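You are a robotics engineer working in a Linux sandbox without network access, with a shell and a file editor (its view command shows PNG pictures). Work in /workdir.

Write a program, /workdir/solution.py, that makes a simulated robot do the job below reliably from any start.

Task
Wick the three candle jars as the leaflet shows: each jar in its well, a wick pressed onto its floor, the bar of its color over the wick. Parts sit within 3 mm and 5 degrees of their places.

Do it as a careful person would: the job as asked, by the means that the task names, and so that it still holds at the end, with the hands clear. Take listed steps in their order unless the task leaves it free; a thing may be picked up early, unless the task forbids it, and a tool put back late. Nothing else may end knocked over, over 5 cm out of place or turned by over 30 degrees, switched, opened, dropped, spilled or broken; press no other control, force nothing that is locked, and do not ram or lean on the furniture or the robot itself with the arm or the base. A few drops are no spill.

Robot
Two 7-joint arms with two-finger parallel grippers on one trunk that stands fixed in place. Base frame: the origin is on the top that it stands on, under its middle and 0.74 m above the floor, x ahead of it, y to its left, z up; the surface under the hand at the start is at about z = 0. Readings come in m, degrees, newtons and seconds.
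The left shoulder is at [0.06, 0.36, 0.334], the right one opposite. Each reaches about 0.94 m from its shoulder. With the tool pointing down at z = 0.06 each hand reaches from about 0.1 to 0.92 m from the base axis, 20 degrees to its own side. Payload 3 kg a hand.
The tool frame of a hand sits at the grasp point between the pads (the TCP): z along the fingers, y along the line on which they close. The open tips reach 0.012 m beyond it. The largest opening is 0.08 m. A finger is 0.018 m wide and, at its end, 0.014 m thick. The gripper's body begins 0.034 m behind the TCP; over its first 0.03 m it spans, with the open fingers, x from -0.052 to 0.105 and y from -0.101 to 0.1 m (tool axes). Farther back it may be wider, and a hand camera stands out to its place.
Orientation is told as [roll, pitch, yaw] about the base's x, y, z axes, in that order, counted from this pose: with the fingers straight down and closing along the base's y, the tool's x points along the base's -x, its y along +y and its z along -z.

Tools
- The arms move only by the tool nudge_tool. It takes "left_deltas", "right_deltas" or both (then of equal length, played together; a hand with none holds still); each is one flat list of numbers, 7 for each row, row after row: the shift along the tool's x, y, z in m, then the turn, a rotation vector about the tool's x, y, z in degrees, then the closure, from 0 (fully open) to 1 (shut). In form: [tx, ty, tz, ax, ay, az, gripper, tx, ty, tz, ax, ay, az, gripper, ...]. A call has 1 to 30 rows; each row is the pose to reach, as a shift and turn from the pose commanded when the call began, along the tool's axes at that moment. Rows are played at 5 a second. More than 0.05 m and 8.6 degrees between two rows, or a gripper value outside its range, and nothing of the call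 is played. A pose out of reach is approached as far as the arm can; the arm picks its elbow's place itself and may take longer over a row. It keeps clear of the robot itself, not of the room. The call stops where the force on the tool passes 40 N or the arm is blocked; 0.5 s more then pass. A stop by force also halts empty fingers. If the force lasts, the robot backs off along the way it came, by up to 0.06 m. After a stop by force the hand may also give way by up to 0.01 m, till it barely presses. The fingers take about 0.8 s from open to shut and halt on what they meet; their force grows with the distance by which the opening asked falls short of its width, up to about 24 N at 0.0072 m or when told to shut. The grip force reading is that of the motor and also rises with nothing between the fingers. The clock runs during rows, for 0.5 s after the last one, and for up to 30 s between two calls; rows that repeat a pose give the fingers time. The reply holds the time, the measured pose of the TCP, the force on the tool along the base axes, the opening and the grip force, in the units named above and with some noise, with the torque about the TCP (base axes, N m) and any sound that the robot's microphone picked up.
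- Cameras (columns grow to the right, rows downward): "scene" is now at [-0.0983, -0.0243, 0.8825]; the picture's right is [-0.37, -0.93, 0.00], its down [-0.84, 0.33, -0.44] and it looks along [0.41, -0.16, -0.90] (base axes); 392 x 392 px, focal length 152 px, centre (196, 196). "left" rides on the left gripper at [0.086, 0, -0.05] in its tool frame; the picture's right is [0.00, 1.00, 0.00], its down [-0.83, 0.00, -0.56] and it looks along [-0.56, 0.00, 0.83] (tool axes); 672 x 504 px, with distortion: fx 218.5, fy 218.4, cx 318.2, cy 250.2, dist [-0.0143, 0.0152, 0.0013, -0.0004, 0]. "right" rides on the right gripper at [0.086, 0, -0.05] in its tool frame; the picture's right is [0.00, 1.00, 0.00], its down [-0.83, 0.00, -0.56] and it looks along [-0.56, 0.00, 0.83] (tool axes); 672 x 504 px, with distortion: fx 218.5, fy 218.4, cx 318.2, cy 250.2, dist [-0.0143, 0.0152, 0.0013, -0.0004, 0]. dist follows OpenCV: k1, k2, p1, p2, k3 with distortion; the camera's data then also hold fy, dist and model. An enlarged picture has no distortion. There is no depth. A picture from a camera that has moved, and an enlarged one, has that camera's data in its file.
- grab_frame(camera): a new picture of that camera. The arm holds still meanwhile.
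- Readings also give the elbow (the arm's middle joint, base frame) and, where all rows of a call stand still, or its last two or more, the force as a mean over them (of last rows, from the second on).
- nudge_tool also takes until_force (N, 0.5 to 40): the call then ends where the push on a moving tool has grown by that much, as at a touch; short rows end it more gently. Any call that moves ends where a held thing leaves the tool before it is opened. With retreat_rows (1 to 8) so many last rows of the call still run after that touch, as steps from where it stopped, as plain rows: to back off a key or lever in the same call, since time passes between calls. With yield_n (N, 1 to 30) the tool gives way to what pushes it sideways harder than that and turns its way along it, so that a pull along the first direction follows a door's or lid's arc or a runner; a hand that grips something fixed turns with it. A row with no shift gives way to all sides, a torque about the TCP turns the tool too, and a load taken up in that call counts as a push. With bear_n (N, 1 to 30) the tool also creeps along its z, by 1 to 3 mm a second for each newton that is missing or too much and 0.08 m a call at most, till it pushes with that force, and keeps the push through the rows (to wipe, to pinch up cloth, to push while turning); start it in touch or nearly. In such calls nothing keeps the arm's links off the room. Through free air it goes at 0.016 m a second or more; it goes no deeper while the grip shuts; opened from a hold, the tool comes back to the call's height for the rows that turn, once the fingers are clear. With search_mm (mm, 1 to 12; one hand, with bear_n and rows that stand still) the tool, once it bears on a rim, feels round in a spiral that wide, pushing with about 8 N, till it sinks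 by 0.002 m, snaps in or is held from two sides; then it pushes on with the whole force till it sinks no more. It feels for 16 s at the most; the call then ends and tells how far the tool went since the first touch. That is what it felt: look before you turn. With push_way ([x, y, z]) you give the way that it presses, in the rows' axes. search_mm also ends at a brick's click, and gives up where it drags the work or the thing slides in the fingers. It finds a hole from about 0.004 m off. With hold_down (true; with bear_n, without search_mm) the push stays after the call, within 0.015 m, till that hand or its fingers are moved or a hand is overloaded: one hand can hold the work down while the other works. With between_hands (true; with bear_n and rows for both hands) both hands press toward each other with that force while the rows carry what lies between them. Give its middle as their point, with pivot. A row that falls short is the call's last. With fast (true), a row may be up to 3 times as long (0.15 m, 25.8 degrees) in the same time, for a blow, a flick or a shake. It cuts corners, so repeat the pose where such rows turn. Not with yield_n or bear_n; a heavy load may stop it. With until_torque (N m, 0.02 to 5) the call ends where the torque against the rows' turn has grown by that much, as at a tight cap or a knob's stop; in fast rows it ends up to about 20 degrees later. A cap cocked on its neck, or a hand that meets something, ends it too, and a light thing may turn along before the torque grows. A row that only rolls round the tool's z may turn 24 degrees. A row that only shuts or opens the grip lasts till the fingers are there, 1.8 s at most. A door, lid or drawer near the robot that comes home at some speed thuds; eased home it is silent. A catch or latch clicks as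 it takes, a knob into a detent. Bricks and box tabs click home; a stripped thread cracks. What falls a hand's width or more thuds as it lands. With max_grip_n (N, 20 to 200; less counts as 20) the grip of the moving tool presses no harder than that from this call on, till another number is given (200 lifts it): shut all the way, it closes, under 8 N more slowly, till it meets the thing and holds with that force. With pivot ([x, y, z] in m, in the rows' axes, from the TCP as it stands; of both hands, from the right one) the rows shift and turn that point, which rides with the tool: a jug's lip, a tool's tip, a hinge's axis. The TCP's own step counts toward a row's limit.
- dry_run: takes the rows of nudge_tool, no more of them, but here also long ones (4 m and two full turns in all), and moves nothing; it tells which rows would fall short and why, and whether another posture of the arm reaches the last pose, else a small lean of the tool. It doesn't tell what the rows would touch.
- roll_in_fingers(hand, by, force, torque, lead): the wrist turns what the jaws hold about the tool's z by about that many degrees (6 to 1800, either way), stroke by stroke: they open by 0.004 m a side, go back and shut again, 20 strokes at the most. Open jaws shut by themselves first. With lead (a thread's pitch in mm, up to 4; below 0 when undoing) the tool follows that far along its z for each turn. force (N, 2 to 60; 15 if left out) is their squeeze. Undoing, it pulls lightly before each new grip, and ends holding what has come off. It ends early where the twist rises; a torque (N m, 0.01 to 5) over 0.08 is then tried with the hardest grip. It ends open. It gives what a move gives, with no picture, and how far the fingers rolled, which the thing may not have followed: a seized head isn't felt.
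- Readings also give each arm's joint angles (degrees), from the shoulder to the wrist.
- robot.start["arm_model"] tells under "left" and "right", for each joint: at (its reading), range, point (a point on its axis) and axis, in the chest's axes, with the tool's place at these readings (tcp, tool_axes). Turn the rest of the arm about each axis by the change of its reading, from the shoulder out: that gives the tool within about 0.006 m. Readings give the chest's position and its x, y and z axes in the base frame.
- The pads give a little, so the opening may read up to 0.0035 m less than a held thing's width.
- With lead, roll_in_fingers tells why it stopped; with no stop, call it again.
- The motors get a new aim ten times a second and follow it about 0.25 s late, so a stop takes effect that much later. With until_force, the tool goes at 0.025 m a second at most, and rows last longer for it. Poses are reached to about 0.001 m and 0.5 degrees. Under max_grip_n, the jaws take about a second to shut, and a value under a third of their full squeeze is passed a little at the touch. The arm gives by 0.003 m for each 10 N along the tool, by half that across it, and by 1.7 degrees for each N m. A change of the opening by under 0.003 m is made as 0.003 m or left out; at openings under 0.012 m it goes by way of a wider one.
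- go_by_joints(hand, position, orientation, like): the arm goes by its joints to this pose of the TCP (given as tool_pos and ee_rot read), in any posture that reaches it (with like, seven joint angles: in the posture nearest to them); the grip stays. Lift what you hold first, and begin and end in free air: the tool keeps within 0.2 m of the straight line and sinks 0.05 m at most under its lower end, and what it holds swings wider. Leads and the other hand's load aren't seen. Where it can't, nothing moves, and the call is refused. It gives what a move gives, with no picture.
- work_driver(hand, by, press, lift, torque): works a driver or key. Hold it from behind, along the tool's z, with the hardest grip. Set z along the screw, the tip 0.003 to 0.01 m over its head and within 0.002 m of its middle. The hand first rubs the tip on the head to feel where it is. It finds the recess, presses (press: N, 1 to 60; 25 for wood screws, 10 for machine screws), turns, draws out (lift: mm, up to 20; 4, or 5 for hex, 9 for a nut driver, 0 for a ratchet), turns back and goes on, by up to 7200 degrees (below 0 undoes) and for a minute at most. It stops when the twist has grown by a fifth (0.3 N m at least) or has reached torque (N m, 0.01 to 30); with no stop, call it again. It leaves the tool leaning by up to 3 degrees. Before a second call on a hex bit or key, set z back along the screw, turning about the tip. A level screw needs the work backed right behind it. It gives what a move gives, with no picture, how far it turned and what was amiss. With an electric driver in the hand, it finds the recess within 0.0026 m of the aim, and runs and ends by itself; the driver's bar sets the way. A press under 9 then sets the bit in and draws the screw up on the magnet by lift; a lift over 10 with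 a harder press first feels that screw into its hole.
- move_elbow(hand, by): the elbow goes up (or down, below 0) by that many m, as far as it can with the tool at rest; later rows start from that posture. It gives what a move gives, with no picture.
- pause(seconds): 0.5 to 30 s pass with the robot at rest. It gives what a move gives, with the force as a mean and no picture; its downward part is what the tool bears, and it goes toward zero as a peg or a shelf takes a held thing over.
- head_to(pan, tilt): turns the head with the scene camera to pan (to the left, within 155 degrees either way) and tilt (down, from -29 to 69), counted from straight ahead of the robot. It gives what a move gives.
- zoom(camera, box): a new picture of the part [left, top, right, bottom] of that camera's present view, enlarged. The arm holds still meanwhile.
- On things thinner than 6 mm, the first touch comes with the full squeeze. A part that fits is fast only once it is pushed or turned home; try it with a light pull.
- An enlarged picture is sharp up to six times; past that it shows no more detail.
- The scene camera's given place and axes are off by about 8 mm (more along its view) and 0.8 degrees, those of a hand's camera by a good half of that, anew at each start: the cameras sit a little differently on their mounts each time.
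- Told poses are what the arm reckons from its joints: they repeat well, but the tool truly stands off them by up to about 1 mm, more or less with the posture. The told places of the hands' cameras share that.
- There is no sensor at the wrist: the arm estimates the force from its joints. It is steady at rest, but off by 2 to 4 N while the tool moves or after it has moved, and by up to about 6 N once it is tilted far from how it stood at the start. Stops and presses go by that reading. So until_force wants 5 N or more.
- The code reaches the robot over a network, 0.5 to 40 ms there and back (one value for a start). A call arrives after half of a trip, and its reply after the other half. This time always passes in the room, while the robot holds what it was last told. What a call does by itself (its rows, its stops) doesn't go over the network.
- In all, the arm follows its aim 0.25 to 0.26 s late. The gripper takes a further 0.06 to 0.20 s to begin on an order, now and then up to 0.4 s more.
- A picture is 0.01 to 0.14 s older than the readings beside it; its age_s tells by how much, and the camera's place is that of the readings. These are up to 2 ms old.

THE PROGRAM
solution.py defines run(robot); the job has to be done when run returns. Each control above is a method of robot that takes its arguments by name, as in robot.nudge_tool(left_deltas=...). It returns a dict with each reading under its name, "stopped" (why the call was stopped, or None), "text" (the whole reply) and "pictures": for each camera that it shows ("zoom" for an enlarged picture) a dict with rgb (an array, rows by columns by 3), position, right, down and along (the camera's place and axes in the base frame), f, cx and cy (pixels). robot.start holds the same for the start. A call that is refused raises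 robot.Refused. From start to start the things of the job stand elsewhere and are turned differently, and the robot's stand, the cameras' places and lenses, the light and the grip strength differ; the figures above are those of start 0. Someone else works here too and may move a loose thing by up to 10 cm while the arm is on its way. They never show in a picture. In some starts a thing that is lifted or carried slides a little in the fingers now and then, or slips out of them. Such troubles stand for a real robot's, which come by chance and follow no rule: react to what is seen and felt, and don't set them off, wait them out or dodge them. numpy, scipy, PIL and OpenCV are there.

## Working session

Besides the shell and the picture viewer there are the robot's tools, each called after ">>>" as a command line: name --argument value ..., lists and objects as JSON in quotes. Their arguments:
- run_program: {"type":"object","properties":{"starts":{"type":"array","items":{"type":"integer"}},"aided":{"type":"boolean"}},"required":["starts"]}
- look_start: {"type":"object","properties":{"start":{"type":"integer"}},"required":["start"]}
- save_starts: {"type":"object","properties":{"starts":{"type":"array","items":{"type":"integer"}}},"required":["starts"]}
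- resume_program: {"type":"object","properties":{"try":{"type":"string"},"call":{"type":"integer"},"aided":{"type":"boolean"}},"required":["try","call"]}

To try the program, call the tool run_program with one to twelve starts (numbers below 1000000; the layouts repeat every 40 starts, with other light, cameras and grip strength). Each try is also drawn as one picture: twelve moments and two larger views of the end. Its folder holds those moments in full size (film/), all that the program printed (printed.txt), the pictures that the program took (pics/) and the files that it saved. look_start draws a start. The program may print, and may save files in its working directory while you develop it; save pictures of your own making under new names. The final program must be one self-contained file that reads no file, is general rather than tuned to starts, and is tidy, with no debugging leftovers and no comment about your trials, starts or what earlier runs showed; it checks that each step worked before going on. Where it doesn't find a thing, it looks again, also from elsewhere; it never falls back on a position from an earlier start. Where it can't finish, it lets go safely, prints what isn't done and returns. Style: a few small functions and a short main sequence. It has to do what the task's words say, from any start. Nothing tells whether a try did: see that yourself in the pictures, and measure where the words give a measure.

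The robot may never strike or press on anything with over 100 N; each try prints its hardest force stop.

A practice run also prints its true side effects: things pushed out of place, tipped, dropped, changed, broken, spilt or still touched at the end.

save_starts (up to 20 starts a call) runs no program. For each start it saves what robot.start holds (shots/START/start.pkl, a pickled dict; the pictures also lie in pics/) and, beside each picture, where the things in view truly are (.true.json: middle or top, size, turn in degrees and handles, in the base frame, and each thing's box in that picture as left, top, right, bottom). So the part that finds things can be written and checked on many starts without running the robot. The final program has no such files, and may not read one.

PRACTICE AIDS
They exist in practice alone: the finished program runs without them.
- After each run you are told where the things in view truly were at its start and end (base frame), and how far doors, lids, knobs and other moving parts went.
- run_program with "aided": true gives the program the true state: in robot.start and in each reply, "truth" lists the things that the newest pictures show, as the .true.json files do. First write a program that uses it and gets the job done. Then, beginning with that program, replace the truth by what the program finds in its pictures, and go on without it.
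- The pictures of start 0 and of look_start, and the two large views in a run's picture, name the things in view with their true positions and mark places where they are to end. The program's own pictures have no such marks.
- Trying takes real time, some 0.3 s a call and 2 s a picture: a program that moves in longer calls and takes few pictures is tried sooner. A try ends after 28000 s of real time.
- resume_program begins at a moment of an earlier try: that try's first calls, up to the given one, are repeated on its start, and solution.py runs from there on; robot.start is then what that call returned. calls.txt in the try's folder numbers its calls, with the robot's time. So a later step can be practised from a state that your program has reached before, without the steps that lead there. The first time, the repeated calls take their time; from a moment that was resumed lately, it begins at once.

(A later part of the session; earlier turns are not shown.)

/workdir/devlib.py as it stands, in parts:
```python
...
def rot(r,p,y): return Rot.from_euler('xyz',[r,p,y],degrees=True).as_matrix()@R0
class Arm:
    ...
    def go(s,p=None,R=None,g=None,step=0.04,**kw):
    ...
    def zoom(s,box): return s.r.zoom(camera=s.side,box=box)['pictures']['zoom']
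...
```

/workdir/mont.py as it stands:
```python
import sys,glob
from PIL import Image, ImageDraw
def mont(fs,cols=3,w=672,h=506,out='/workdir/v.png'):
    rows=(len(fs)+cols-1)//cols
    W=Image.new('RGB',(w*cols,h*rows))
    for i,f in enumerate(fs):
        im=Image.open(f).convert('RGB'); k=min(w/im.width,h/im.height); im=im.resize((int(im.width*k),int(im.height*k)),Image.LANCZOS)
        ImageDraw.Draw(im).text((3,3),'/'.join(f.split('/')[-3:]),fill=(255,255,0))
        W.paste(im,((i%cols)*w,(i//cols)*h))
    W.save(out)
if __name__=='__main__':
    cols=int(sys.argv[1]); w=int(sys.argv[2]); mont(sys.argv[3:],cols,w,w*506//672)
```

View /workdir/v.png

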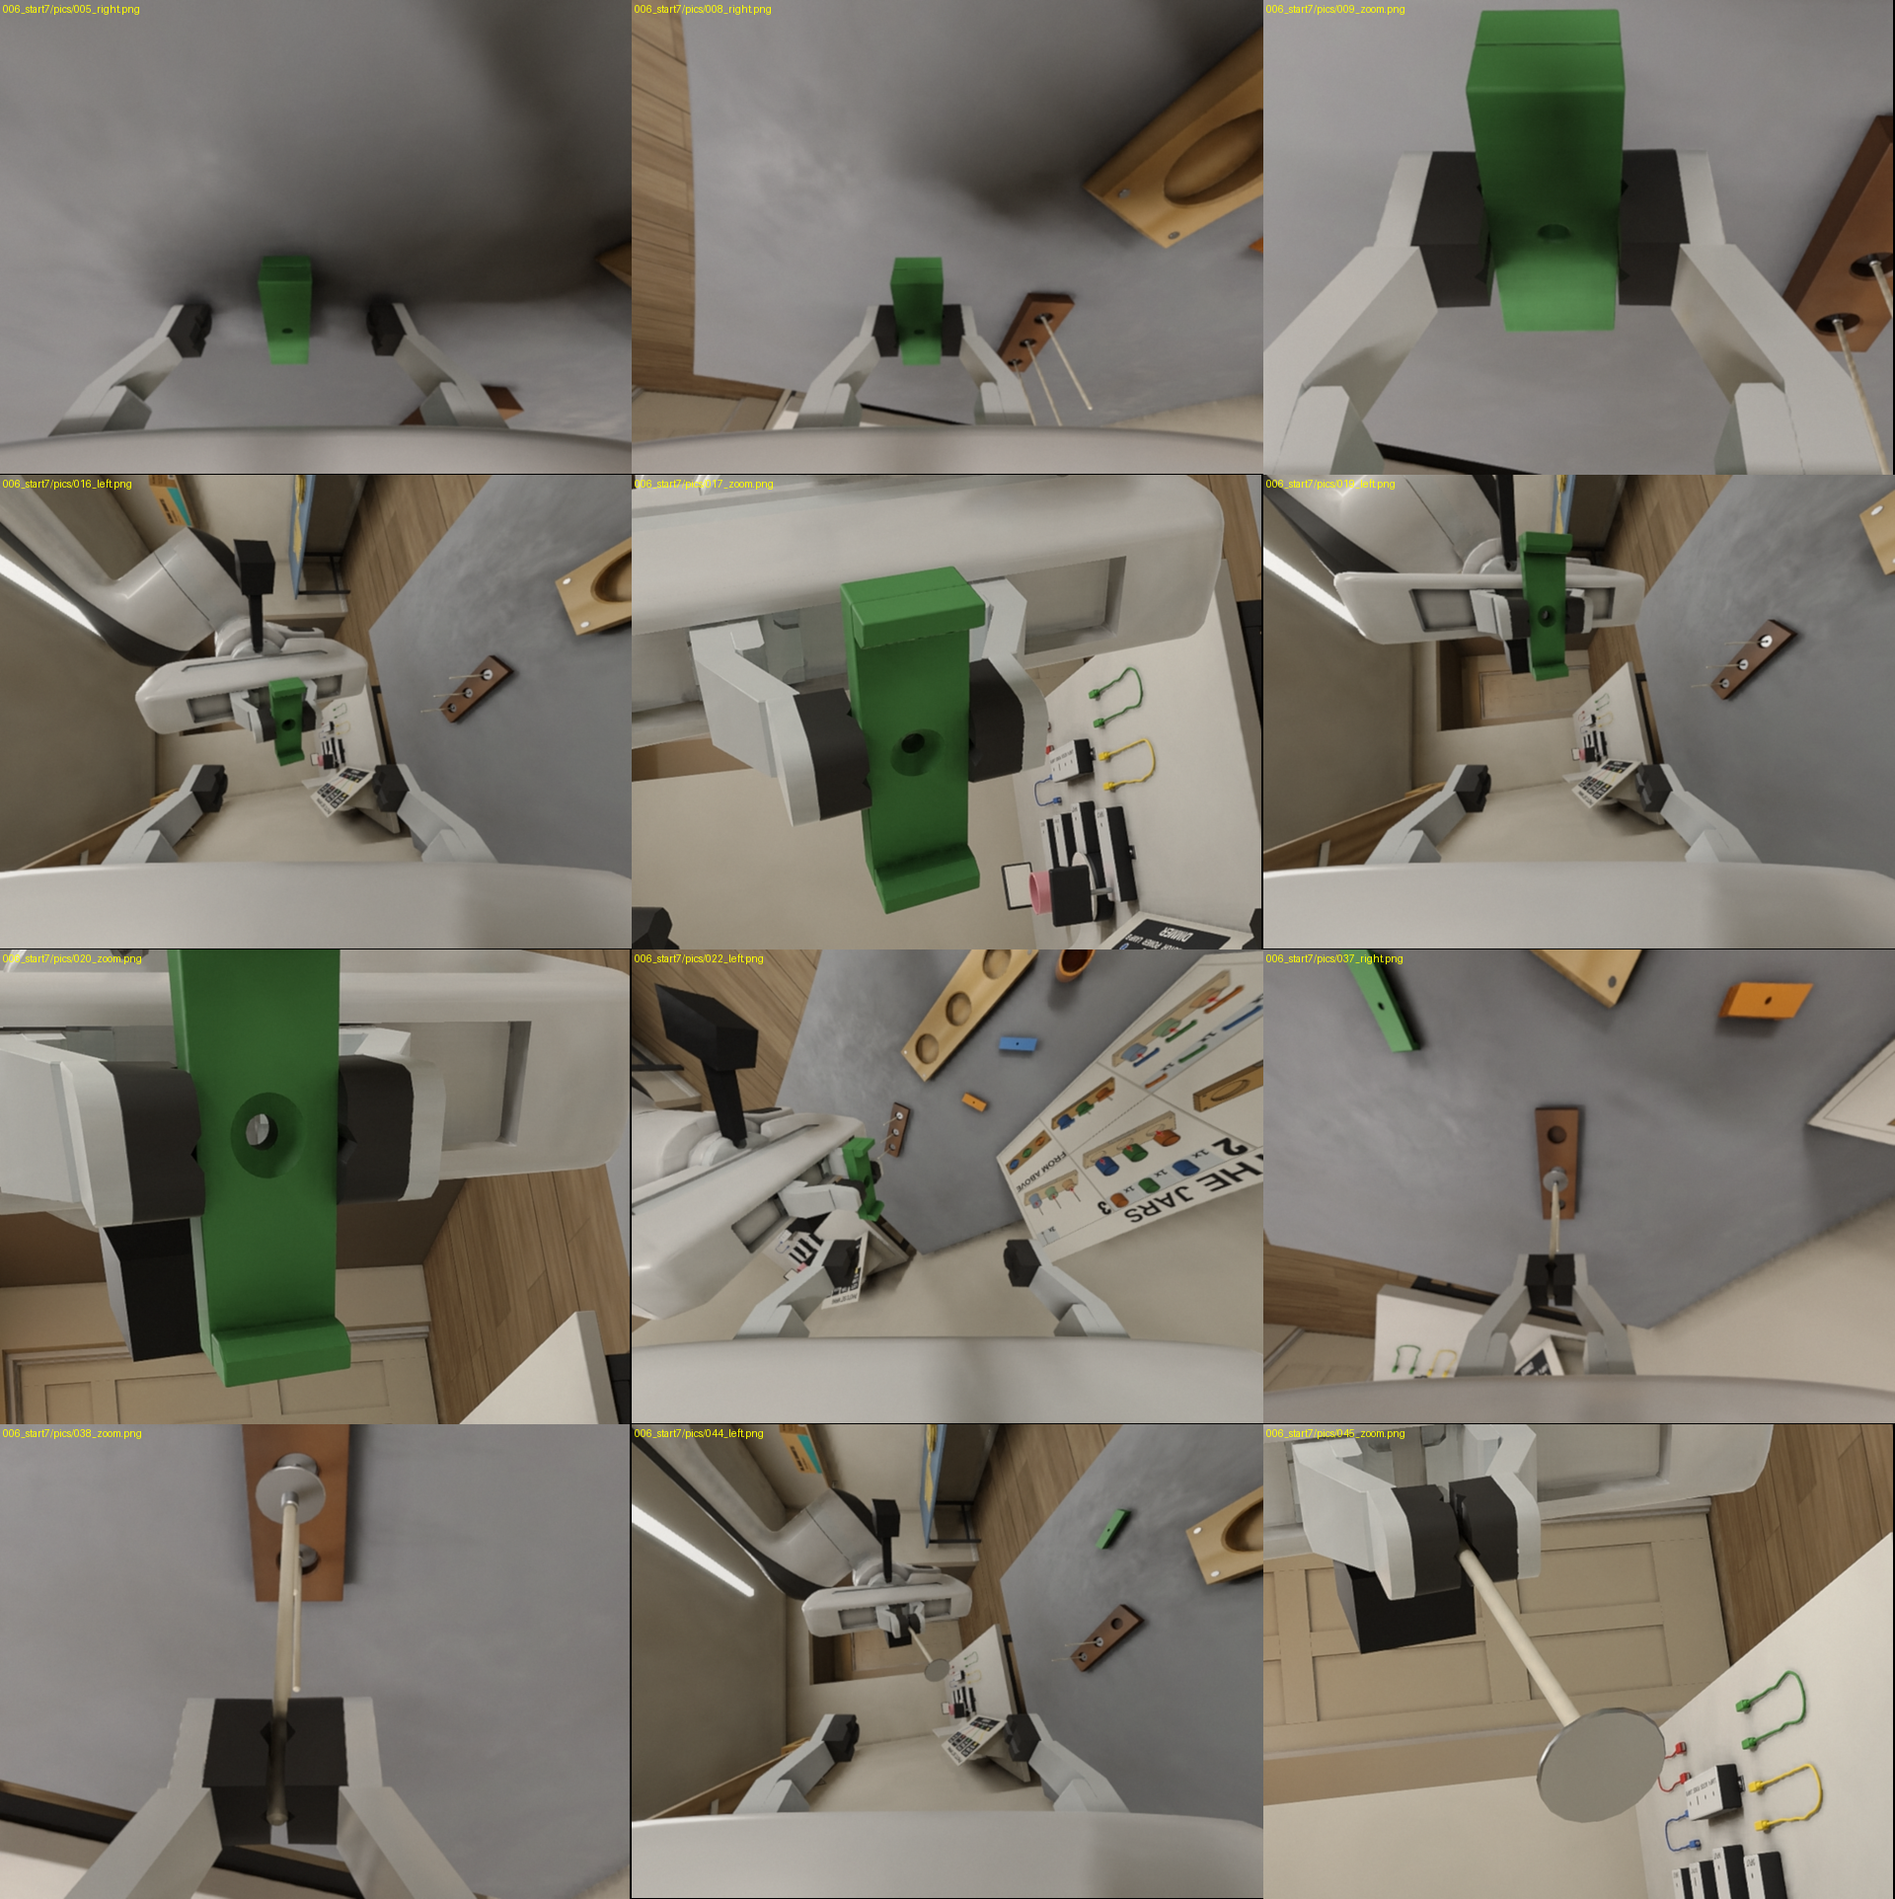

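```bash
cd /workdir; cat > data.py <<'E'
import json,pickle,numpy as np,glob,cv2,os
def start(s): return pickle.load(open(f'/workdir/shots/{s}/start.pkl','rb'))
def truth(s):
    T={}
    for c in ('scene','left','right'):
        for t in json.load(open(f'/workdir/shots/{s}/pics/000_{c}.true.json'))['things']:
            T[(t['name'],tuple(t['centre']))]=t
    return list(T.values())
def loadpic(f):
    c=json.load(open(f[:-4]+'.json')); c={k:(np.array(v) if isinstance(v,list) else v) for k,v in c.items()}
    c['rgb']=cv2.imread(f)[:,:,::-1].copy(); return c
E
python3 - <<'E'
from data import *
from devlib import rot
np.set_printoptions(precision=4,suppress=True,linewidth=200)
for s in range(0,40,5):
    d=start(s); o=[]
    for a in ('left','right'):
        p=d['pictures'][a]; R=rot(*d[a+'_ee_rot'])
        o+=[R.T@(p['position']-d[a+'_tool_pos']),R.T@p['along'],p['f'],p['cx'],p['cy']]
    print(s,*o,d['pictures']['scene']['f'],p['dist'])
img=np.full((1000,1100,3),255,np.uint8)
def px(x,y): return (int(550-y*750),int(800-x*750))
col={'orange':(0,140,255),'green':(0,160,0),'blue':(255,80,0)}
for s in range(40):
    d=start(s); 
    for t in truth(s):
        x,y,_=t['centre']; a=np.radians(t['yaw']); u=np.array([np.cos(a),np.sin(a)]); n=t['name']
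        if 'jar' in n: cv2.circle(img,px(x,y),5,col[n.split()[0]],1)
        elif 'bar' in n: cv2.line(img,px(*(np.array([x,y])+u*.012)),px(*(np.array([x,y])-u*.012)),col[n.split()[0]],2)
        elif 'holder' in n: cv2.line(img,px(*(np.array([x,y])+u*.055)),px(*(np.array([x,y])-u*.055)),(0,0,120),1)
        elif 'leaf' in n: cv2.line(img,px(*(np.array([x,y])+u*.21)),px(*(np.array([x,y])-u*.21)),(170,170,170),1)
    for a in('left','right'): cv2.drawMarker(img,px(*d[a+'_tool_pos'][:2]),(0,0,0),cv2.MARKER_CROSS,6)
for y in(.36,-.36): cv2.circle(img,px(.06,y),60,(0,0,0),1); cv2.circle(img,px(.06,y),int(.25*750),(200,200,200),1)
cv2.drawMarker(img,px(0,0),(0,0,255),cv2.MARKER_CROSS,20)
cv2.imwrite('v.png',img[150:950])
E
```

```text
0 [ 0.0867  0.0007 -0.0514] [-0.5614  0.0008  0.8276] 218.5 318.2 250.2 [ 0.0859  0.0002 -0.0503] [-0.5617  0.0013  0.8273] 218.5 318.2 250.2 151.7 [-0.0143  0.0152  0.0013 -0.0004  0.    ]
5 [ 0.0865 -0.0005 -0.0512] [-0.561   0.0002  0.8279] 218.5 318.2 250.2 [ 0.0863 -0.0003 -0.0503] [-0.5607  0.0008  0.828 ] 218.5 318.2 250.2 150.3 [-0.0143  0.0152  0.0013 -0.0004  0.    ]
10 [ 0.0865  0.0006 -0.0515] [-0.5629  0.0007  0.8265] 218.5 318.2 250.2 [ 0.0863  0.0002 -0.0506] [-0.562   0.0006  0.8271] 218.5 318.2 250.2 168.1 [-0.0143  0.0152  0.0013 -0.0004  0.    ]
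15 [ 0.0868  0.0004 -0.0509] [-0.5621 -0.0006  0.827 ] 218.5 318.2 250.2 [ 0.0865  0.0001 -0.0503] [-0.5625 -0.0019  0.8268] 218.5 318.2 250.2 177.9 [-0.0143  0.0152  0.0013 -0.0004  0.    ]
20 [ 0.0866  0.0007 -0.051 ] [-0.5625 -0.0015  0.8268] 218.5 318.2 250.2 [ 0.0862  0.0002 -0.0505] [-0.5627 -0.0017  0.8266] 218.5 318.2 250.2 182.2 [-0.0143  0.0152  0.0013 -0.0004  0.    ]
25 [ 0.0856  0.0005 -0.0513] [-0.5625 -0.0009  0.8268] 218.5 318.2 250.2 [ 0.0858  0.     -0.0503] [-0.5633 -0.0002  0.8264] 218.5 318.2 250.2 160.3 [-0.0143  0.0152  0.0013 -0.0004  0.    ]
30 [ 0.0854  0.0002 -0.0511] [-0.5612 -0.0006  0.8277] 218.5 318.2 250.2 [ 0.086  -0.0001 -0.0503] [-0.5618 -0.0002  0.8272] 218.5 318.2 250.2 198.7 [-0.0143  0.0152  0.0013 -0.0004  0.    ]
35 [ 0.0869 -0.0003 -0.0513] [-0.5634  0.      0.8261] 218.5 318.2 250.2 [ 0.0864 -0.0001 -0.0503] [-0.5628  0.0015  0.8266] 218.5 318.2 250.2 150.4 [-0.0143  0.0152  0.0013 -0.0004  0.    ]
```

View /workdir/v.png

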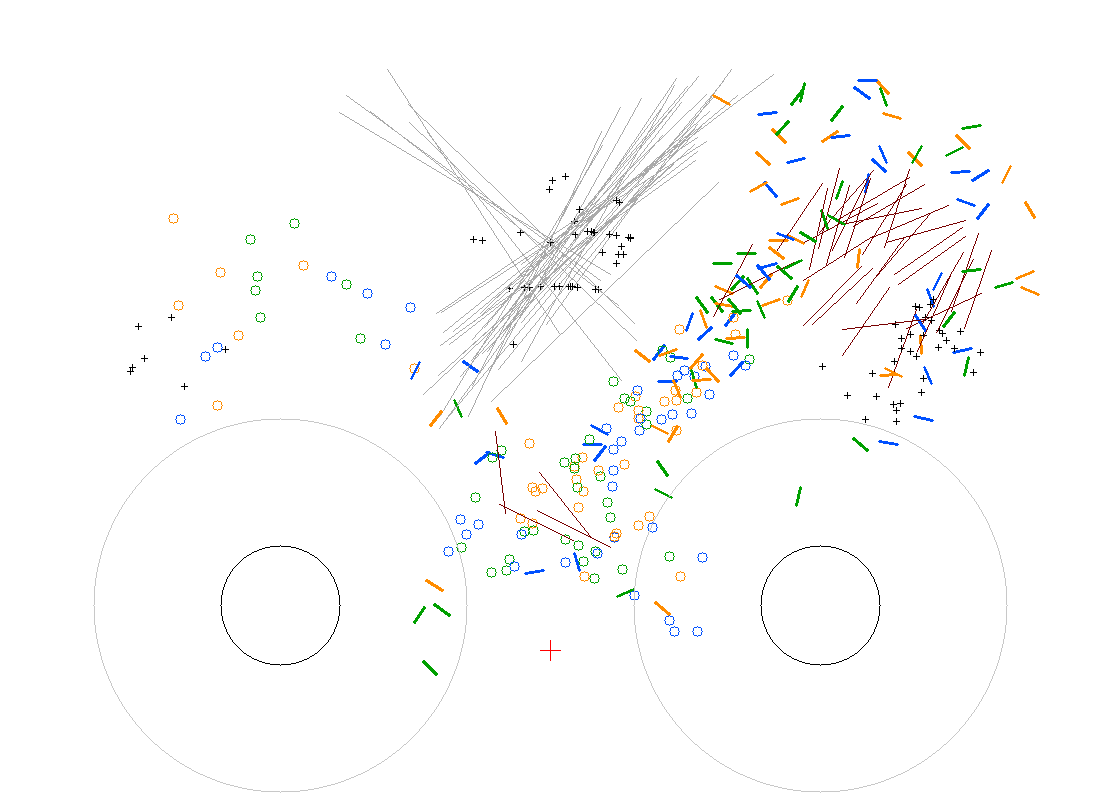

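```bash
cd /workdir; cat >> devlib.py <<'E'
def dry(A,poses):
    rows=[]
    for p,R in poses:
        rows+=[*(A.R.T@(np.array(p)-A.p)),*Rot.from_matrix(A.R.T@R).as_rotvec(degrees=True),A.g]
    return A.r.dry_run(**{A.side+'_deltas':[float(x) for x in rows]})
E
cat > exp.py <<'E'
import time
def run(robot):
    L=Arm(robot,'left'); Rr=Arm(robot,'right')
    L.go([0.42,0.25,0.45])
    for A in (Rr,L):
      for yaw in (-90,-45,0,45,90,135):
        t=time.time()
        d=dry(A,[([0.25,-0.1,0.25],rot(0,0,yaw)),([0.025,-0.166,0.2],rot(0,0,yaw)),([0.025,-0.166,0.055],rot(0,0,yaw))])
        print(A.side,yaw,{k:v for k,v in d.items() if k not in('truth','pictures','text')} if yaw==0 else '',d['text'])
    c=np.array([0.3226,-0.299,0]); poses=[]
    def shot():
        d=robot.grab_frame(camera='right'); p=d['pictures']['right']
        print('mount',np.round(Rr.R.T@(p['position']-Rr.p),4),np.round(Rr.R.T@p['along'],4),np.round(Rr.R.T@p['right'],4))
        Rr.zoom([118,0,518,300]); poses.append((Rr.p,Rr.R))
    for yaw,z,back in ((-45,0.25,0),(45,0.25,0),(45,0.15,0),(135,0.2,0),(-45,0.14,0),(-135,0.2,0),(-90,0.12,0)):
        R=rot(0,0,yaw); off=(z+0.025)*0.25-0.086
        Rr.go(c+[0,0,z]+R[:,0]*off,R); shot()
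    Rr.go(c+[0,0,0.06],rot(0,0,-45),g=1)
    u=np.array([np.cos(np.radians(-45)),np.sin(np.radians(-45)),0])
    for q in (c+u*0.047,c+u*0.095,c+np.array([0.07,0.07,0])):
        Rr.go(q+[0,0,0.05]); d=Rr.go(q+[0,0,0.0],until_force=5,step=0.003); Rr.go(q+[0,0,0.05])
    print(d['text'])
    Rr.go(c+[0,0,0.1])
    for k in range(6):
        t=[0.0003,0.0003,0.001,-0.0003,-0.0003,0.0][k]
        d=robot.nudge_tool(right_deltas=[t,0,0,0,0,0,1]); print(t,d['right_tool_pos'],d['right_ee_rot'])
    for k in range(3):
        d=robot.pause(seconds=0.5); print(d['right_tool_pos'],d['right_ee_rot'])
E
cat devlib.py exp.py > solution.py
```

```text
(no output)
```

>>> run_program --starts '[7]' --aided true

```text
start 7: the program ran to its end; ended at 40 s after 54 calls; force stops 0; side effects: none; picture: runs/007_start7/film.png
truly, at the start (base frame, m): orange candle jar middle [0.248, -0.099, 0.023], turned -118.0 degrees; orange centering bar middle [0.48, -0.232, 0.008], turned -112.0 degrees; green candle jar middle [0.158, 0.034, 0.029], turned -87.0 degrees; green centering bar middle [0.378, -0.555, 0.008], turned 167.0 degrees; blue candle jar middle [0.025, -0.166, 0.035], turned -77.0 degrees; blue centering bar middle [0.358, -0.157, 0.008], turned 88.0 degrees; wick middle [0.537, -0.446, 0.052], turned -18.0 degrees; wick middle [0.589, -0.463, 0.052], turned -18.0 degrees; wick middle [0.642, -0.48, 0.052], turned -18.0 degrees; leaflet middle [0.493, 0.038, 0.133], turned -31.0 degrees; wick holder middle [0.589, -0.463, 0.007], turned -18.0 degrees
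truly, at the end (base frame, m): orange candle jar middle [0.248, -0.099, 0.023], turned -118.0 degrees; orange centering bar middle [0.48, -0.232, 0.008], turned -112.0 degrees; green candle jar middle [0.158, 0.034, 0.029], turned -87.0 degrees; green centering bar middle [0.378, -0.555, 0.008], turned 167.0 degrees; blue candle jar middle [0.025, -0.166, 0.035], turned -77.0 degrees; blue centering bar middle [0.358, -0.157, 0.008], turned 88.0 degrees; wick middle [0.537, -0.446, 0.052], turned -18.0 degrees; wick middle [0.589, -0.463, 0.052], turned -18.0 degrees; wick middle [0.642, -0.48, 0.052], turned -18.0 degrees; wick holder middle [0.589, -0.463, 0.007], turned -18.0 degrees; leaflet middle [0.493, 0.038, 0.133], turned -31.0 degrees
.3322  0.05  ] -> [ 0.3557 -0.3324  0.0505] [0.5, -0.9, -173.2] w 0.0 F [ 0.8  0.  -1.3] None t 21.7 []
go [ 0.3898 -0.3662  0.05  ] -> [ 0.3892 -0.3671  0.0499] [0.5, -0.9, -173.3] w 0.0 F [ 0.5  0.3 -0.4] None t 22.8 []
go [ 0.3898 -0.3662  0.    ] -> [ 0.3904 -0.3661  0.0403] [0.9, -1.2, -173.3] w 0.0 F [-0.6  0.4 -1.2] None t 24.3 []
go [ 0.3898 -0.3662  0.05  ] -> [ 0.3897 -0.366   0.0501] [0.9, -1.2, -173.2] w 0.0 F [ 0.7  1.  -0.1] None t 25.0 []
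go [ 0.3926 -0.229   0.05  ] -> [ 0.3925 -0.2287  0.0505] [0.9, -1.2, -173.3] w 0.0 F [-0.3 -0.2 -0.8] None t 26.5 []
go [ 0.3926 -0.229   0.    ] -> [ 0.3932 -0.2285  0.013 ] [0.8, -1.2, -173.2] w 0.0 F [-0.3  0.9  0.4] stopped in row 15 (right hand): the force on the tool changed by as much as was asked; the commanded pose now lies on the row's line, as far along as the tool got t 29.9 []
go [ 0.3926 -0.229   0.05  ] -> [ 0.392  -0.2299  0.05  ] [0.9, -1.2, -173.2] w 0.0 F [0.1 0.2 0. ] None t 30.7 []
time_s: 29.9
left_tool_pos: [0.4196, 0.2497, 0.4496]
left_ee_rot: [0.0, 0.0, 0.0]
left_wrist_force: [1.1, 0.3, -1.4]
left_wrist_torque: [-0.09, 0.23, -0.06]
left_grip_width: 0.0799
left_grasp_force: 0.0
left_joint angles: [-16.8, -37.7, 25.6, 132.9, 15.5, 82.3, 1.8]
left_elbow: [-0.0579, 0.2869, 0.629]
right_tool_pos: [0.3932, -0.2285, 0.013]
right_ee_rot: [0.8, -1.2, -173.2]
right_wrist_force: [-0.3, 0.9, 0.4]
right_wrist_torque: [0.15, 0.1, 0.13]
right_grip_width: 0.0
right_grasp_force: 21.7
right_joint angles: [-130.3, -22.1, 163.6, 155.2, 50.0, 7.7, -202.3]
right_elbow: [0.202, -0.228, 0.5972]
right joints allow a turn about the tool's z of: [340.0, 0.0]
chest position: [-0.0002, -0.0001, 0.3339]
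chest axes: [[1.0, 0.0, 0.0], [0.0, 1.0, 0.0], [0.0, 0.0, 1.0]]
head pan, tilt: [-41.1, 59.7]
stopped in row 15 (right hand): the force on the tool changed by as much as was asked; the commanded pose now lies on the row's line, as far along as the tool got
go [ 0.3226 -0.299   0.1   ] -> [ 0.3291 -0.2921  0.0944] [0.9, -1.1, -173.3] w 0.0 F [-0.1  1.8 -0.3] None t 32.2 []
0.0003 [0.3296, -0.2917, 0.0945] [0.9, -1.2, -173.3]
0.0003 [0.3296, -0.2918, 0.0945] [0.9, -1.2, -173.3]
0.001 [0.3311, -0.2913, 0.0941] [0.9, -1.2, -173.2]
-0.0003 [0.331, -0.2914, 0.0941] [0.9, -1.2, -173.3]
-0.0003 [0.331, -0.2914, 0.0941] [0.9, -1.2, -173.3]
0.0 [0.331, -0.2914, 0.0941] [0.9, -1.2, -173.3]
[0.331, -0.2914, 0.0941] [0.9, -1.2, -173.3]
[0.331, -0.2914, 0.0941] [0.9, -1.2, -173.3]
[0.331, -0.2914, 0.0941] [0.9, -1.2, -173.3]
```

```bash
cd /workdir; cat $(ls -d runs/*|tail -1)/printed.txt | grep -v "^left_\|^chest\|^head" | cut -c1-600
```

```text
go [0.42 0.25 0.45] -> [0.4191 0.2495 0.4498] [-0.3, -0.1, 0.0] w 0.0799 F [ 0.5  0.1 -1.3] None t 2.6 []
right -90  right hand would fall short: row 2, 3 (row 2: joint 2, 4 at its end (1 is at the shoulder); short by 0.109 m and 0.0 degrees; another posture of the arm reaches the last pose)
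right -45  right hand would fall short: row 2, 3 (row 2: joint 2, 4 at its end (1 is at the shoulder); short by 0.109 m and 0.0 degrees; another posture of the arm reaches the last pose)
right 0 {'stopped': None, 'right hand would fall short': 'row 2, 3 (row 2: joint 2, 4 at its end (1 is at the shoulder); short by 0.109 m and 0.0 degrees; no clear posture reaches the last pose from here; it does with the tool turned by [-15.0, 0.0, 0.0] degrees about the base axes)'} right hand would fall short: row 2, 3 (row 2: joint 2, 4 at its end (1 is at the shoulder); short by 0.109 m and 0.0 degrees; no clear posture reaches the last pose from here; it does with the tool turned by [-15.0, 0.0, 0.0] degrees about the base axes)
right 45  right hand would fall short: row 2, 3 (row 2: joint 2, 4 at its end (1 is at the shoulder); short by 0.109 m and 0.0 degrees; another posture of the arm reaches the last pose)
right 90  right hand would fall short: row 2, 3 (row 2: joint 2, 4 at its end (1 is at the shoulder); short by 0.109 m and 0.0 degrees; no clear posture reaches the last pose from here; it does with the tool turned by [-11.0, -11.0, 0.0] degrees about the base axes)
right 135  right hand would fall short: row 2, 3 (row 2: joint 2, 4 at its end (1 is at the shoulder); short by 0.109 m and 0.0 degrees; another posture of the arm reaches the last pose)
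left -90  every row is in reach
left -45  every row is in reach
left 0 {'stopped': None, 'left hand would fall short': "row 2, 3 (row 2: the arm would meet the robot's body; short by 0.129 m and 0.0 degrees; no clear posture reaches the last pose from here; it does with the tool turned by [-11.0, 11.0, 0.0] degrees about the base axes)"} left hand would fall short: row 2, 3 (row 2: the arm would meet the robot's body; short by 0.129 m and 0.0 degrees; no clear posture reaches the last pose from here; it does with the tool turned by [-11.0, 11.0, 0.0] degrees about the base axes)
left 45  left hand would fall short: row 2, 3 (row 2: the arm would meet the robot's body; short by 0.066 m and 0.0 degrees; another posture of the arm reaches the last pose)
left 90  left hand would fall short: row 2, 3 (row 2: the arm would meet the robot's body; short by 0.235 m and 0.0 degrees; no clear posture reaches the last pose from here; it does with the tool turned by [-15.0, 0.0, 0.0] degrees about the base axes)
left 135  left hand would fall short: row 1, 2, 3 (row 1: the arm would meet the robot's body; short by 0.099 m and 30.0 degrees; another posture of the arm reaches the last pose)
go [ 0.3348 -0.3112  0.25  ] -> [ 0.3345 -0.312   0.2499] [0.0, -0.2, -45.1] w 0.0799 F [ 1.5 -0.2 -0.9] None t 4.6 []
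mount [ 0.0861  0.0003 -0.0501] [-5.622e-01  2.000e-04  8.272e-01] [-0.0021  0.9999 -0.0017]
go [ 0.3348 -0.2868  0.25  ] -> [ 0.3349 -0.2858  0.2504] [0.2, 0.0, 45.2] w 0.0799 F [-1.8 -0.9 -0.2] None t 7.6 []
mount [ 0.0861 -0.0001 -0.0502] [-5.626e-01 -7.000e-04  8.267e-01] [-9.e-04  1.e+00  1.e-04]
go [ 0.3525 -0.2691  0.15  ] -> [ 0.3529 -0.2697  0.1501] [0.2, 0.1, 45.0] w 0.0799 F [ 0.4  1.4 -0.4] None t 8.8 []
mount [ 0.0862 -0.0002 -0.0505] [-5.625e-01 -1.000e-04  8.267e-01] [-1.3e-03  1.0e+00 -6.0e-04]
go [ 0.3016 -0.278   0.2   ] -> [ 0.301  -0.2775  0.1993] [-0.2, 0.2, 135.0] w 0.0799 F [ 0.2 -0.4 -0.7] None t 11.9 []
mount [ 0.0862 -0.0001 -0.0508] [-5.624e-01 -3.000e-04  8.268e-01] [-7.e-04  1.e+00 -2.e-04]
go [ 0.3542 -0.3306  0.14  ] -> [ 0.3167 -0.2916  0.1839] [-0.2, 0.1, -176.6] w 0.0799 F [-0.1  1.  -0.6] None t 13.9 []
mount [ 0.0862 -0.0002 -0.0504] [-5.626e-01 -5.000e-04  8.267e-01] [-1.1e-03  1.0e+00 -1.0e-04]
go [ 0.3016 -0.32    0.2   ] -> [ 0.3167 -0.2917  0.1845] [0.1, -0.2, -175.5] w 0.0799 F [-0.4  1.2 -1.1] None t 14.7 []
mount [ 0.0862  0.0001 -0.0506] [-0.5619 -0.0011  0.8273] [-8.e-04  1.e+00  6.e-04]
go [ 0.3226 -0.3488  0.12  ] -> [ 0.3183 -0.2915  0.1848] [0.1, -0.2, -174.5] w 0.0799 F [-1.1  0.4 -0.7] None t 15.5 []
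mount [ 0.0861  0.0001 -0.0503] [-0.5619 -0.0012  0.8272] [-7.000e-04  9.999e-01  9.000e-04]
go [ 0.3226 -0.299   0.06  ] -> [ 0.3193 -0.2912  0.1835] [0.2, -0.3, -173.3] w 0.0 F [-0.4  0.3 -0.5] None t 16.8 []
go [ 0.3558 -0.3322  0.05  ] -> [ 0.35   -0.3254  0.0709] [0.1, -0.5, -173.3] w 0.0 F [ 0.6 -0.1  0.8] None t 18.4 []
go [ 0.3558 -0.3322  0.    ] -> [ 0.3526 -0.3277  0.0455] [0.5, -0.8, -173.3] w 0.0 F [-1.   0.4 -0.3] None t 21.0 []
go [ 0.3558 -0.3322  0.05  ] -> [ 0.3557 -0.3324  0.0505] [0.5, -0.9, -173.2] w 0.0 F [ 0.8  0.  -1.3] None t 21.7 []
go [ 0.3898 -0.3662  0.05  ] -> [ 0.3892 -0.3671  0.0499] [0.5, -0.9, -173.3] w 0.0 F [ 0.5  0.3 -0.4] None t 22.8 []
go [ 0.3898 -0.3662  0.    ] -> [ 0.3904 -0.3661  0.0403] [0.9, -1.2, -173.3] w 0.0 F [-0.6  0.4 -1.2] None t 24.3 []
go [ 0.3898 -0.3662  0.05  ] -> [ 0.3897 -0.366   0.0501] [0.9, -1.2, -173.2] w 0.0 F [ 0.7  1.  -0.1] None t 25.0 []
go [ 0.3926 -0.229   0.05  ] -> [ 0.3925 -0.2287  0.0505] [0.9, -1.2, -173.3] w 0.0 F [-0.3 -0.2 -0.8] None t 26.5 []
go [ 0.3926 -0.229   0.    ] -> [ 0.3932 -0.2285  0.013 ] [0.8, -1.2, -173.2] w 0.0 F [-0.3  0.9  0.4] stopped in row 15 (right hand): the force on the tool changed by as much as was asked; the commanded pose now lies on the row's line, as far along as the tool got t 29.9 []
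go [ 0.3926 -0.229   0.05  ] -> [ 0.392  -0.2299  0.05  ] [0.9, -1.2, -173.2] w 0.0 F [0.1 0.2 0. ] None t 30.7 []
time_s: 29.9
right_tool_pos: [0.3932, -0.2285, 0.013]
right_ee_rot: [0.8, -1.2, -173.2]
right_wrist_force: [-0.3, 0.9, 0.4]
right_wrist_torque: [0.15, 0.1, 0.13]
right_grip_width: 0.0
right_grasp_force: 21.7
right_joint angles: [-130.3, -22.1, 163.6, 155.2, 50.0, 7.7, -202.3]
right_elbow: [0.202, -0.228, 0.5972]
right joints allow a turn about the tool's z of: [340.0, 0.0]
stopped in row 15 (right hand): the force on the tool changed by as much as was asked; the commanded pose now lies on the row's line, as far along as the tool got
go [ 0.3226 -0.299   0.1   ] -> [ 0.3291 -0.2921  0.0944] [0.9, -1.1, -173.3] w 0.0 F [-0.1  1.8 -0.3] None t 32.2 []
0.0003 [0.3296, -0.2917, 0.0945] [0.9, -1.2, -173.3]
0.0003 [0.3296, -0.2918, 0.0945] [0.9, -1.2, -173.3]
0.001 [0.3311, -0.2913, 0.0941] [0.9, -1.2, -173.2]
-0.0003 [0.331, -0.2914, 0.0941] [0.9, -1.2, -173.3]
-0.0003 [0.331, -0.2914, 0.0941] [0.9, -1.2, -173.3]
0.0 [0.331, -0.2914, 0.0941] [0.9, -1.2, -173.3]
[0.331, -0.2914, 0.0941] [0.9, -1.2, -173.3]
[0.331, -0.2914, 0.0941] [0.9, -1.2, -173.3]
[0.331, -0.2914, 0.0941] [0.9, -1.2, -173.3]
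```

```bash
cd /workdir; cat > trayall.py <<'E'
from data import *
import pickle
np.set_printoptions(precision=3,suppress=True,linewidth=200)
def topview(p,z,res=0.002):
    xs=np.arange(0.9,-0.15,-res); ys=np.arange(0.75,-0.75,-res)
    X,Y=np.meshgrid(xs,ys,indexing='ij'); d=np.stack([X,Y,np.full_like(X,z)],-1)-p['position']
    a=d@p['along']; u=p['cx']+p['f']*(d@p['right'])/a-.5; v=p['cy']+p['f']*(d@p['down'])/a-.5
    return cv2.remap(p['rgb'],u.astype('f'),v.astype('f'),cv2.INTER_LINEAR),X,Y
out={}; ims=[]
for s in range(40):
    d=start(s); p=d['pictures']['scene']; im,X,Y=topview(p,0.02)
    sg=np.sign(d['head pan, tilt'][0])
    g=np.median(im[(np.hypot(X-.25,Y)<.15)],0); f=(im/g*0.45).astype('f')
    hsv=cv2.cvtColor(f,cv2.COLOR_RGB2HSV)
    m=(hsv[...,0]>30)&(hsv[...,0]<50)&(hsv[...,1]>.35)&(hsv[...,2]>.35)&(np.hypot(X-.32,Y-sg*.28)<.25)
    m=cv2.morphologyEx(m.astype('u1'),cv2.MORPH_CLOSE,np.ones((5,5)));m=cv2.morphologyEx(m,cv2.MORPH_OPEN,np.ones((9,9)))
    n,l,st,_=cv2.connectedComponentsWithStats(m); k=1+st[1:,4].argmax()
    (cx,cy),(w,h),a=cv2.minAreaRect(np.stack([X[l==k],Y[l==k]],1).astype('f'))
    if w<h: w,h,a=h,w,a+90
    a=(a+90)%180-90; u=np.array([np.cos(np.radians(a)),np.sin(np.radians(a))]); c=np.array([cx,cy])
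    print(s,c,round(a),round(w,3),round(h,3),'near',np.array([np.linalg.norm(c+k*.095*u-[.06,.36*sg]) for k in(-1,0,1)]),'far',np.array([np.linalg.norm(c+k*.095*u-[.06,-.36*sg]) for k in(-1,0,1)]))
    out[s]=(c,a); ims.append(topview(p,0)[0])
pickle.dump(out,open('trays.pkl','wb'))
cv2.imwrite('v.png',np.vstack([np.hstack([ims[0],ims[7]]),np.hstack([ims[1],ims[13]])])[:,:,::-1])
E
python3 trayall.py
```

```text
0 [ 0.308 -0.294] -46 0.283 0.086 near [0.226 0.257 0.314] far [0.614 0.7   0.788]
1 [0.288 0.245] 44 0.302 0.082 near [0.241 0.256 0.301] far [0.563 0.647 0.734]
2 [ 0.308 -0.285] -46 0.278 0.075 near [0.232 0.259 0.314] far [0.604 0.691 0.779]
3 [ 0.285 -0.283] -47 0.285 0.087 near [0.217 0.237 0.29 ] far [0.596 0.681 0.769]
4 [ 0.306 -0.289] -47 0.287 0.09 near [0.229 0.256 0.311] far [0.607 0.694 0.783]
5 [ 0.238 -0.199] -46 0.269 0.086 near [0.256 0.24  0.26 ] far [0.503 0.587 0.674]
6 [0.272 0.268] 45 0.294 0.082 near [0.215 0.231 0.28 ] far [0.579 0.663 0.749]
7 [ 0.32  -0.293] -48 0.292 0.081 near [0.241 0.269 0.324] far [0.614 0.703 0.792]
8 [ 0.307 -0.272] -47 0.289 0.081 near [0.24  0.262 0.313] far [0.592 0.679 0.768]
9 [ 0.328 -0.282] -46 0.295 0.085 near [0.25  0.279 0.334] far [0.609 0.696 0.786]
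10 [ 0.301 -0.292] -49 0.296 0.083 near [0.226 0.25  0.303] far [0.608 0.696 0.785]
11 [ 0.29  -0.288] -46 0.291 0.084 near [0.216 0.241 0.296] far [0.602 0.687 0.775]
12 [0.272 0.257] 42 0.297 0.087 near [0.218 0.236 0.285] far [0.571 0.653 0.737]
13 [0.272 0.258] 45 0.291 0.086 near [0.223 0.235 0.281] far [0.569 0.654 0.74 ]
14 [ 0.3   -0.295] -49 0.285 0.077 near [0.223 0.248 0.303] far [0.61  0.697 0.787]
15 [ 0.317 -0.279] -45 0.294 0.085 near [0.242 0.27  0.324] far [0.602 0.688 0.777]
16 [ 0.254 -0.231] -47 0.296 0.084 near [0.237 0.233 0.265] far [0.537 0.623 0.71 ]
17 [0.276 0.251] 43 0.292 0.085 near [0.228 0.242 0.289] far [0.565 0.648 0.734]
18 [ 0.296 -0.291] -46 0.295 0.085 near [0.218 0.246 0.302] far [0.607 0.692 0.78 ]
19 [ 0.291 -0.288] -48 0.286 0.079 near [0.221 0.242 0.294] far [0.601 0.688 0.777]
20 [ 0.236 -0.192] -48 0.255 0.075 near [0.264 0.244 0.258] far [0.494 0.579 0.667]
21 [ 0.309 -0.299] -47 0.295 0.087 near [0.226 0.257 0.314] far [0.618 0.705 0.794]
22 [ 0.304 -0.285] -48 0.298 0.086 near [0.232 0.255 0.308] far [0.602 0.689 0.779]
23 [0.269 0.251] 43 0.279 0.075 near [0.223 0.235 0.282] far [0.564 0.646 0.731]
24 [ 0.238 -0.212] -48 0.285 0.078 near [0.247 0.232 0.254] far [0.514 0.599 0.686]
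25 [ 0.306 -0.299] -45 0.296 0.087 near [0.221 0.254 0.313] far [0.618 0.703 0.791]
26 [ 0.293 -0.287] -48 0.289 0.082 near [0.222 0.244 0.296] far [0.6   0.688 0.777]
27 [ 0.294 -0.289] -50 0.295 0.086 near [0.225 0.244 0.295] far [0.601 0.689 0.779]
28 [ 0.231 -0.222] -50 0.286 0.08 near [0.238 0.22  0.24 ] far [0.521 0.607 0.695]
29 [ 0.32  -0.277] -47 0.289 0.084 near [0.247 0.273 0.325] far [0.601 0.688 0.778]
30 [ 0.303 -0.29 ] -48 0.298 0.086 near [0.228 0.253 0.306] far [0.607 0.694 0.783]
31 [ 0.307 -0.282] -47 0.291 0.084 near [0.234 0.259 0.312] far [0.601 0.688 0.777]
32 [ 0.302 -0.306] -48 0.291 0.077 near [0.217 0.248 0.307] far [0.622 0.709 0.798]
33 [ 0.296 -0.28 ] -48 0.287 0.083 near [0.229 0.249 0.3  ] far [0.595 0.682 0.771]
34 [0.282 0.241] 45 0.29 0.085 near [0.241 0.252 0.294] far [0.556 0.641 0.728]
35 [ 0.294 -0.281] -49 0.29 0.085 near [0.228 0.247 0.296] far [0.595 0.682 0.772]
36 [ 0.306 -0.29 ] -47 0.29 0.074 near [0.229 0.256 0.31 ] far [0.608 0.695 0.784]
37 [ 0.302 -0.298] -47 0.29 0.077 near [0.221 0.25  0.307] far [0.615 0.701 0.789]
38 [ 0.232 -0.229] -48 0.299 0.082 near [0.229 0.216 0.243] far [0.53  0.614 0.701]
39 [ 0.279 -0.242] -48 0.286 0.082 near [0.243 0.248 0.287] far [0.554 0.641 0.73 ]
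```

View /workdir/v.png

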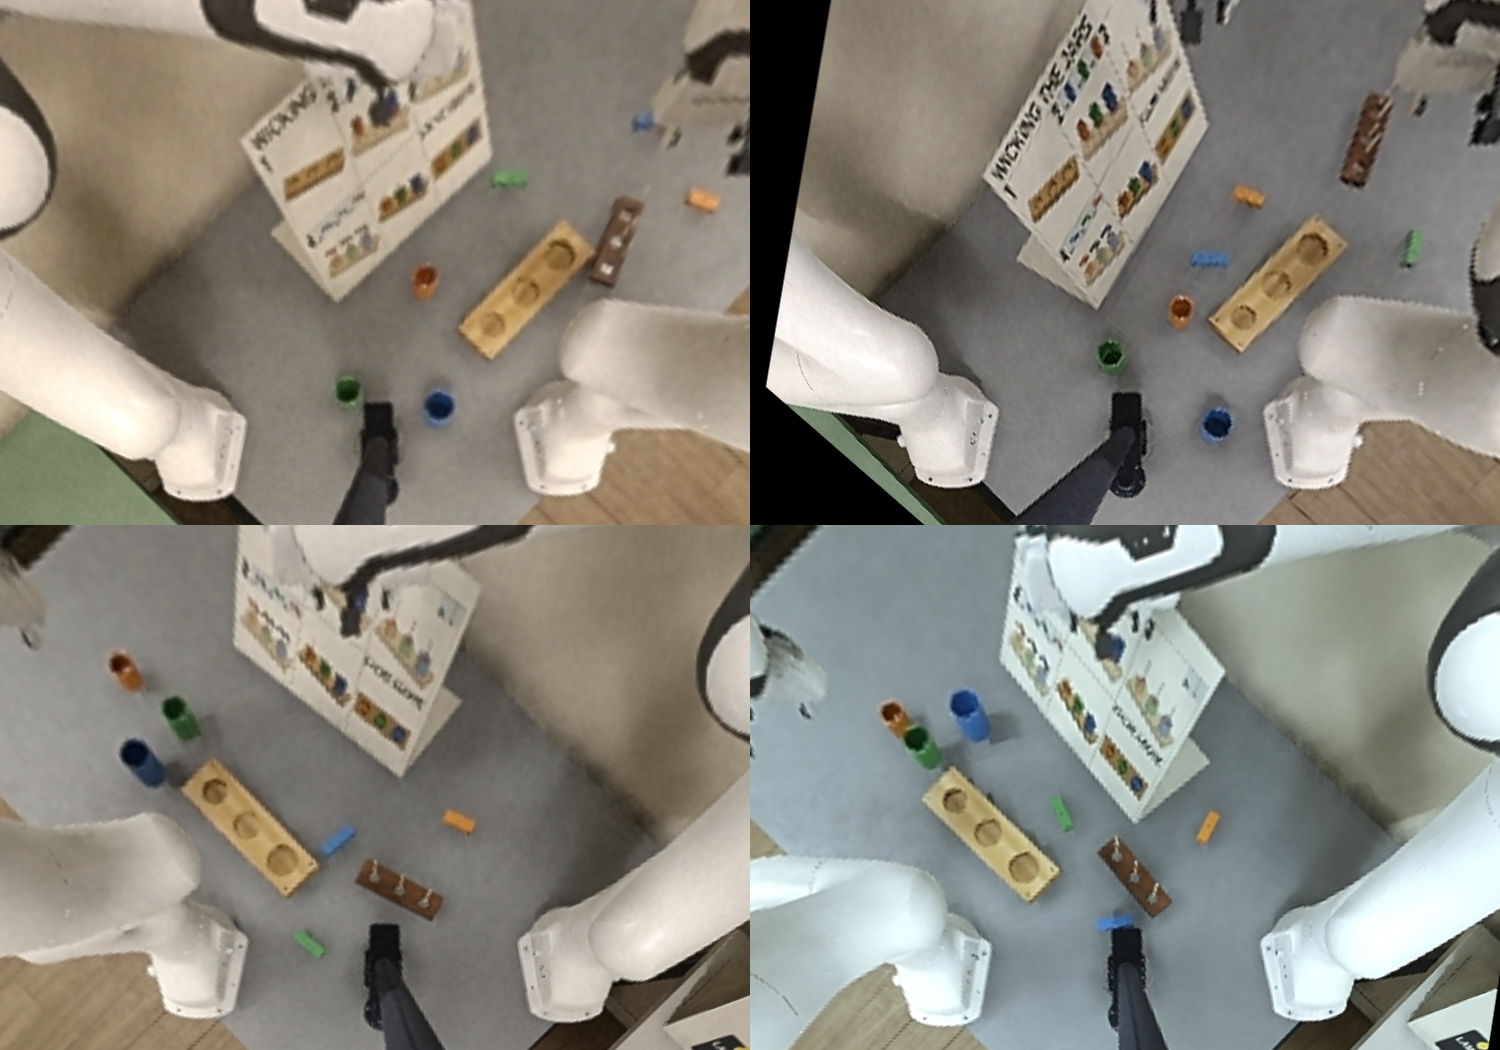

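```bash
cd /workdir; python3 mont.py 3 560 $(ls runs/007_start7/pics/*zoom.png | head -5) $(ls runs/007_start7/pics/*right.png | sed -n 4p)
```

```text
(no output)
```

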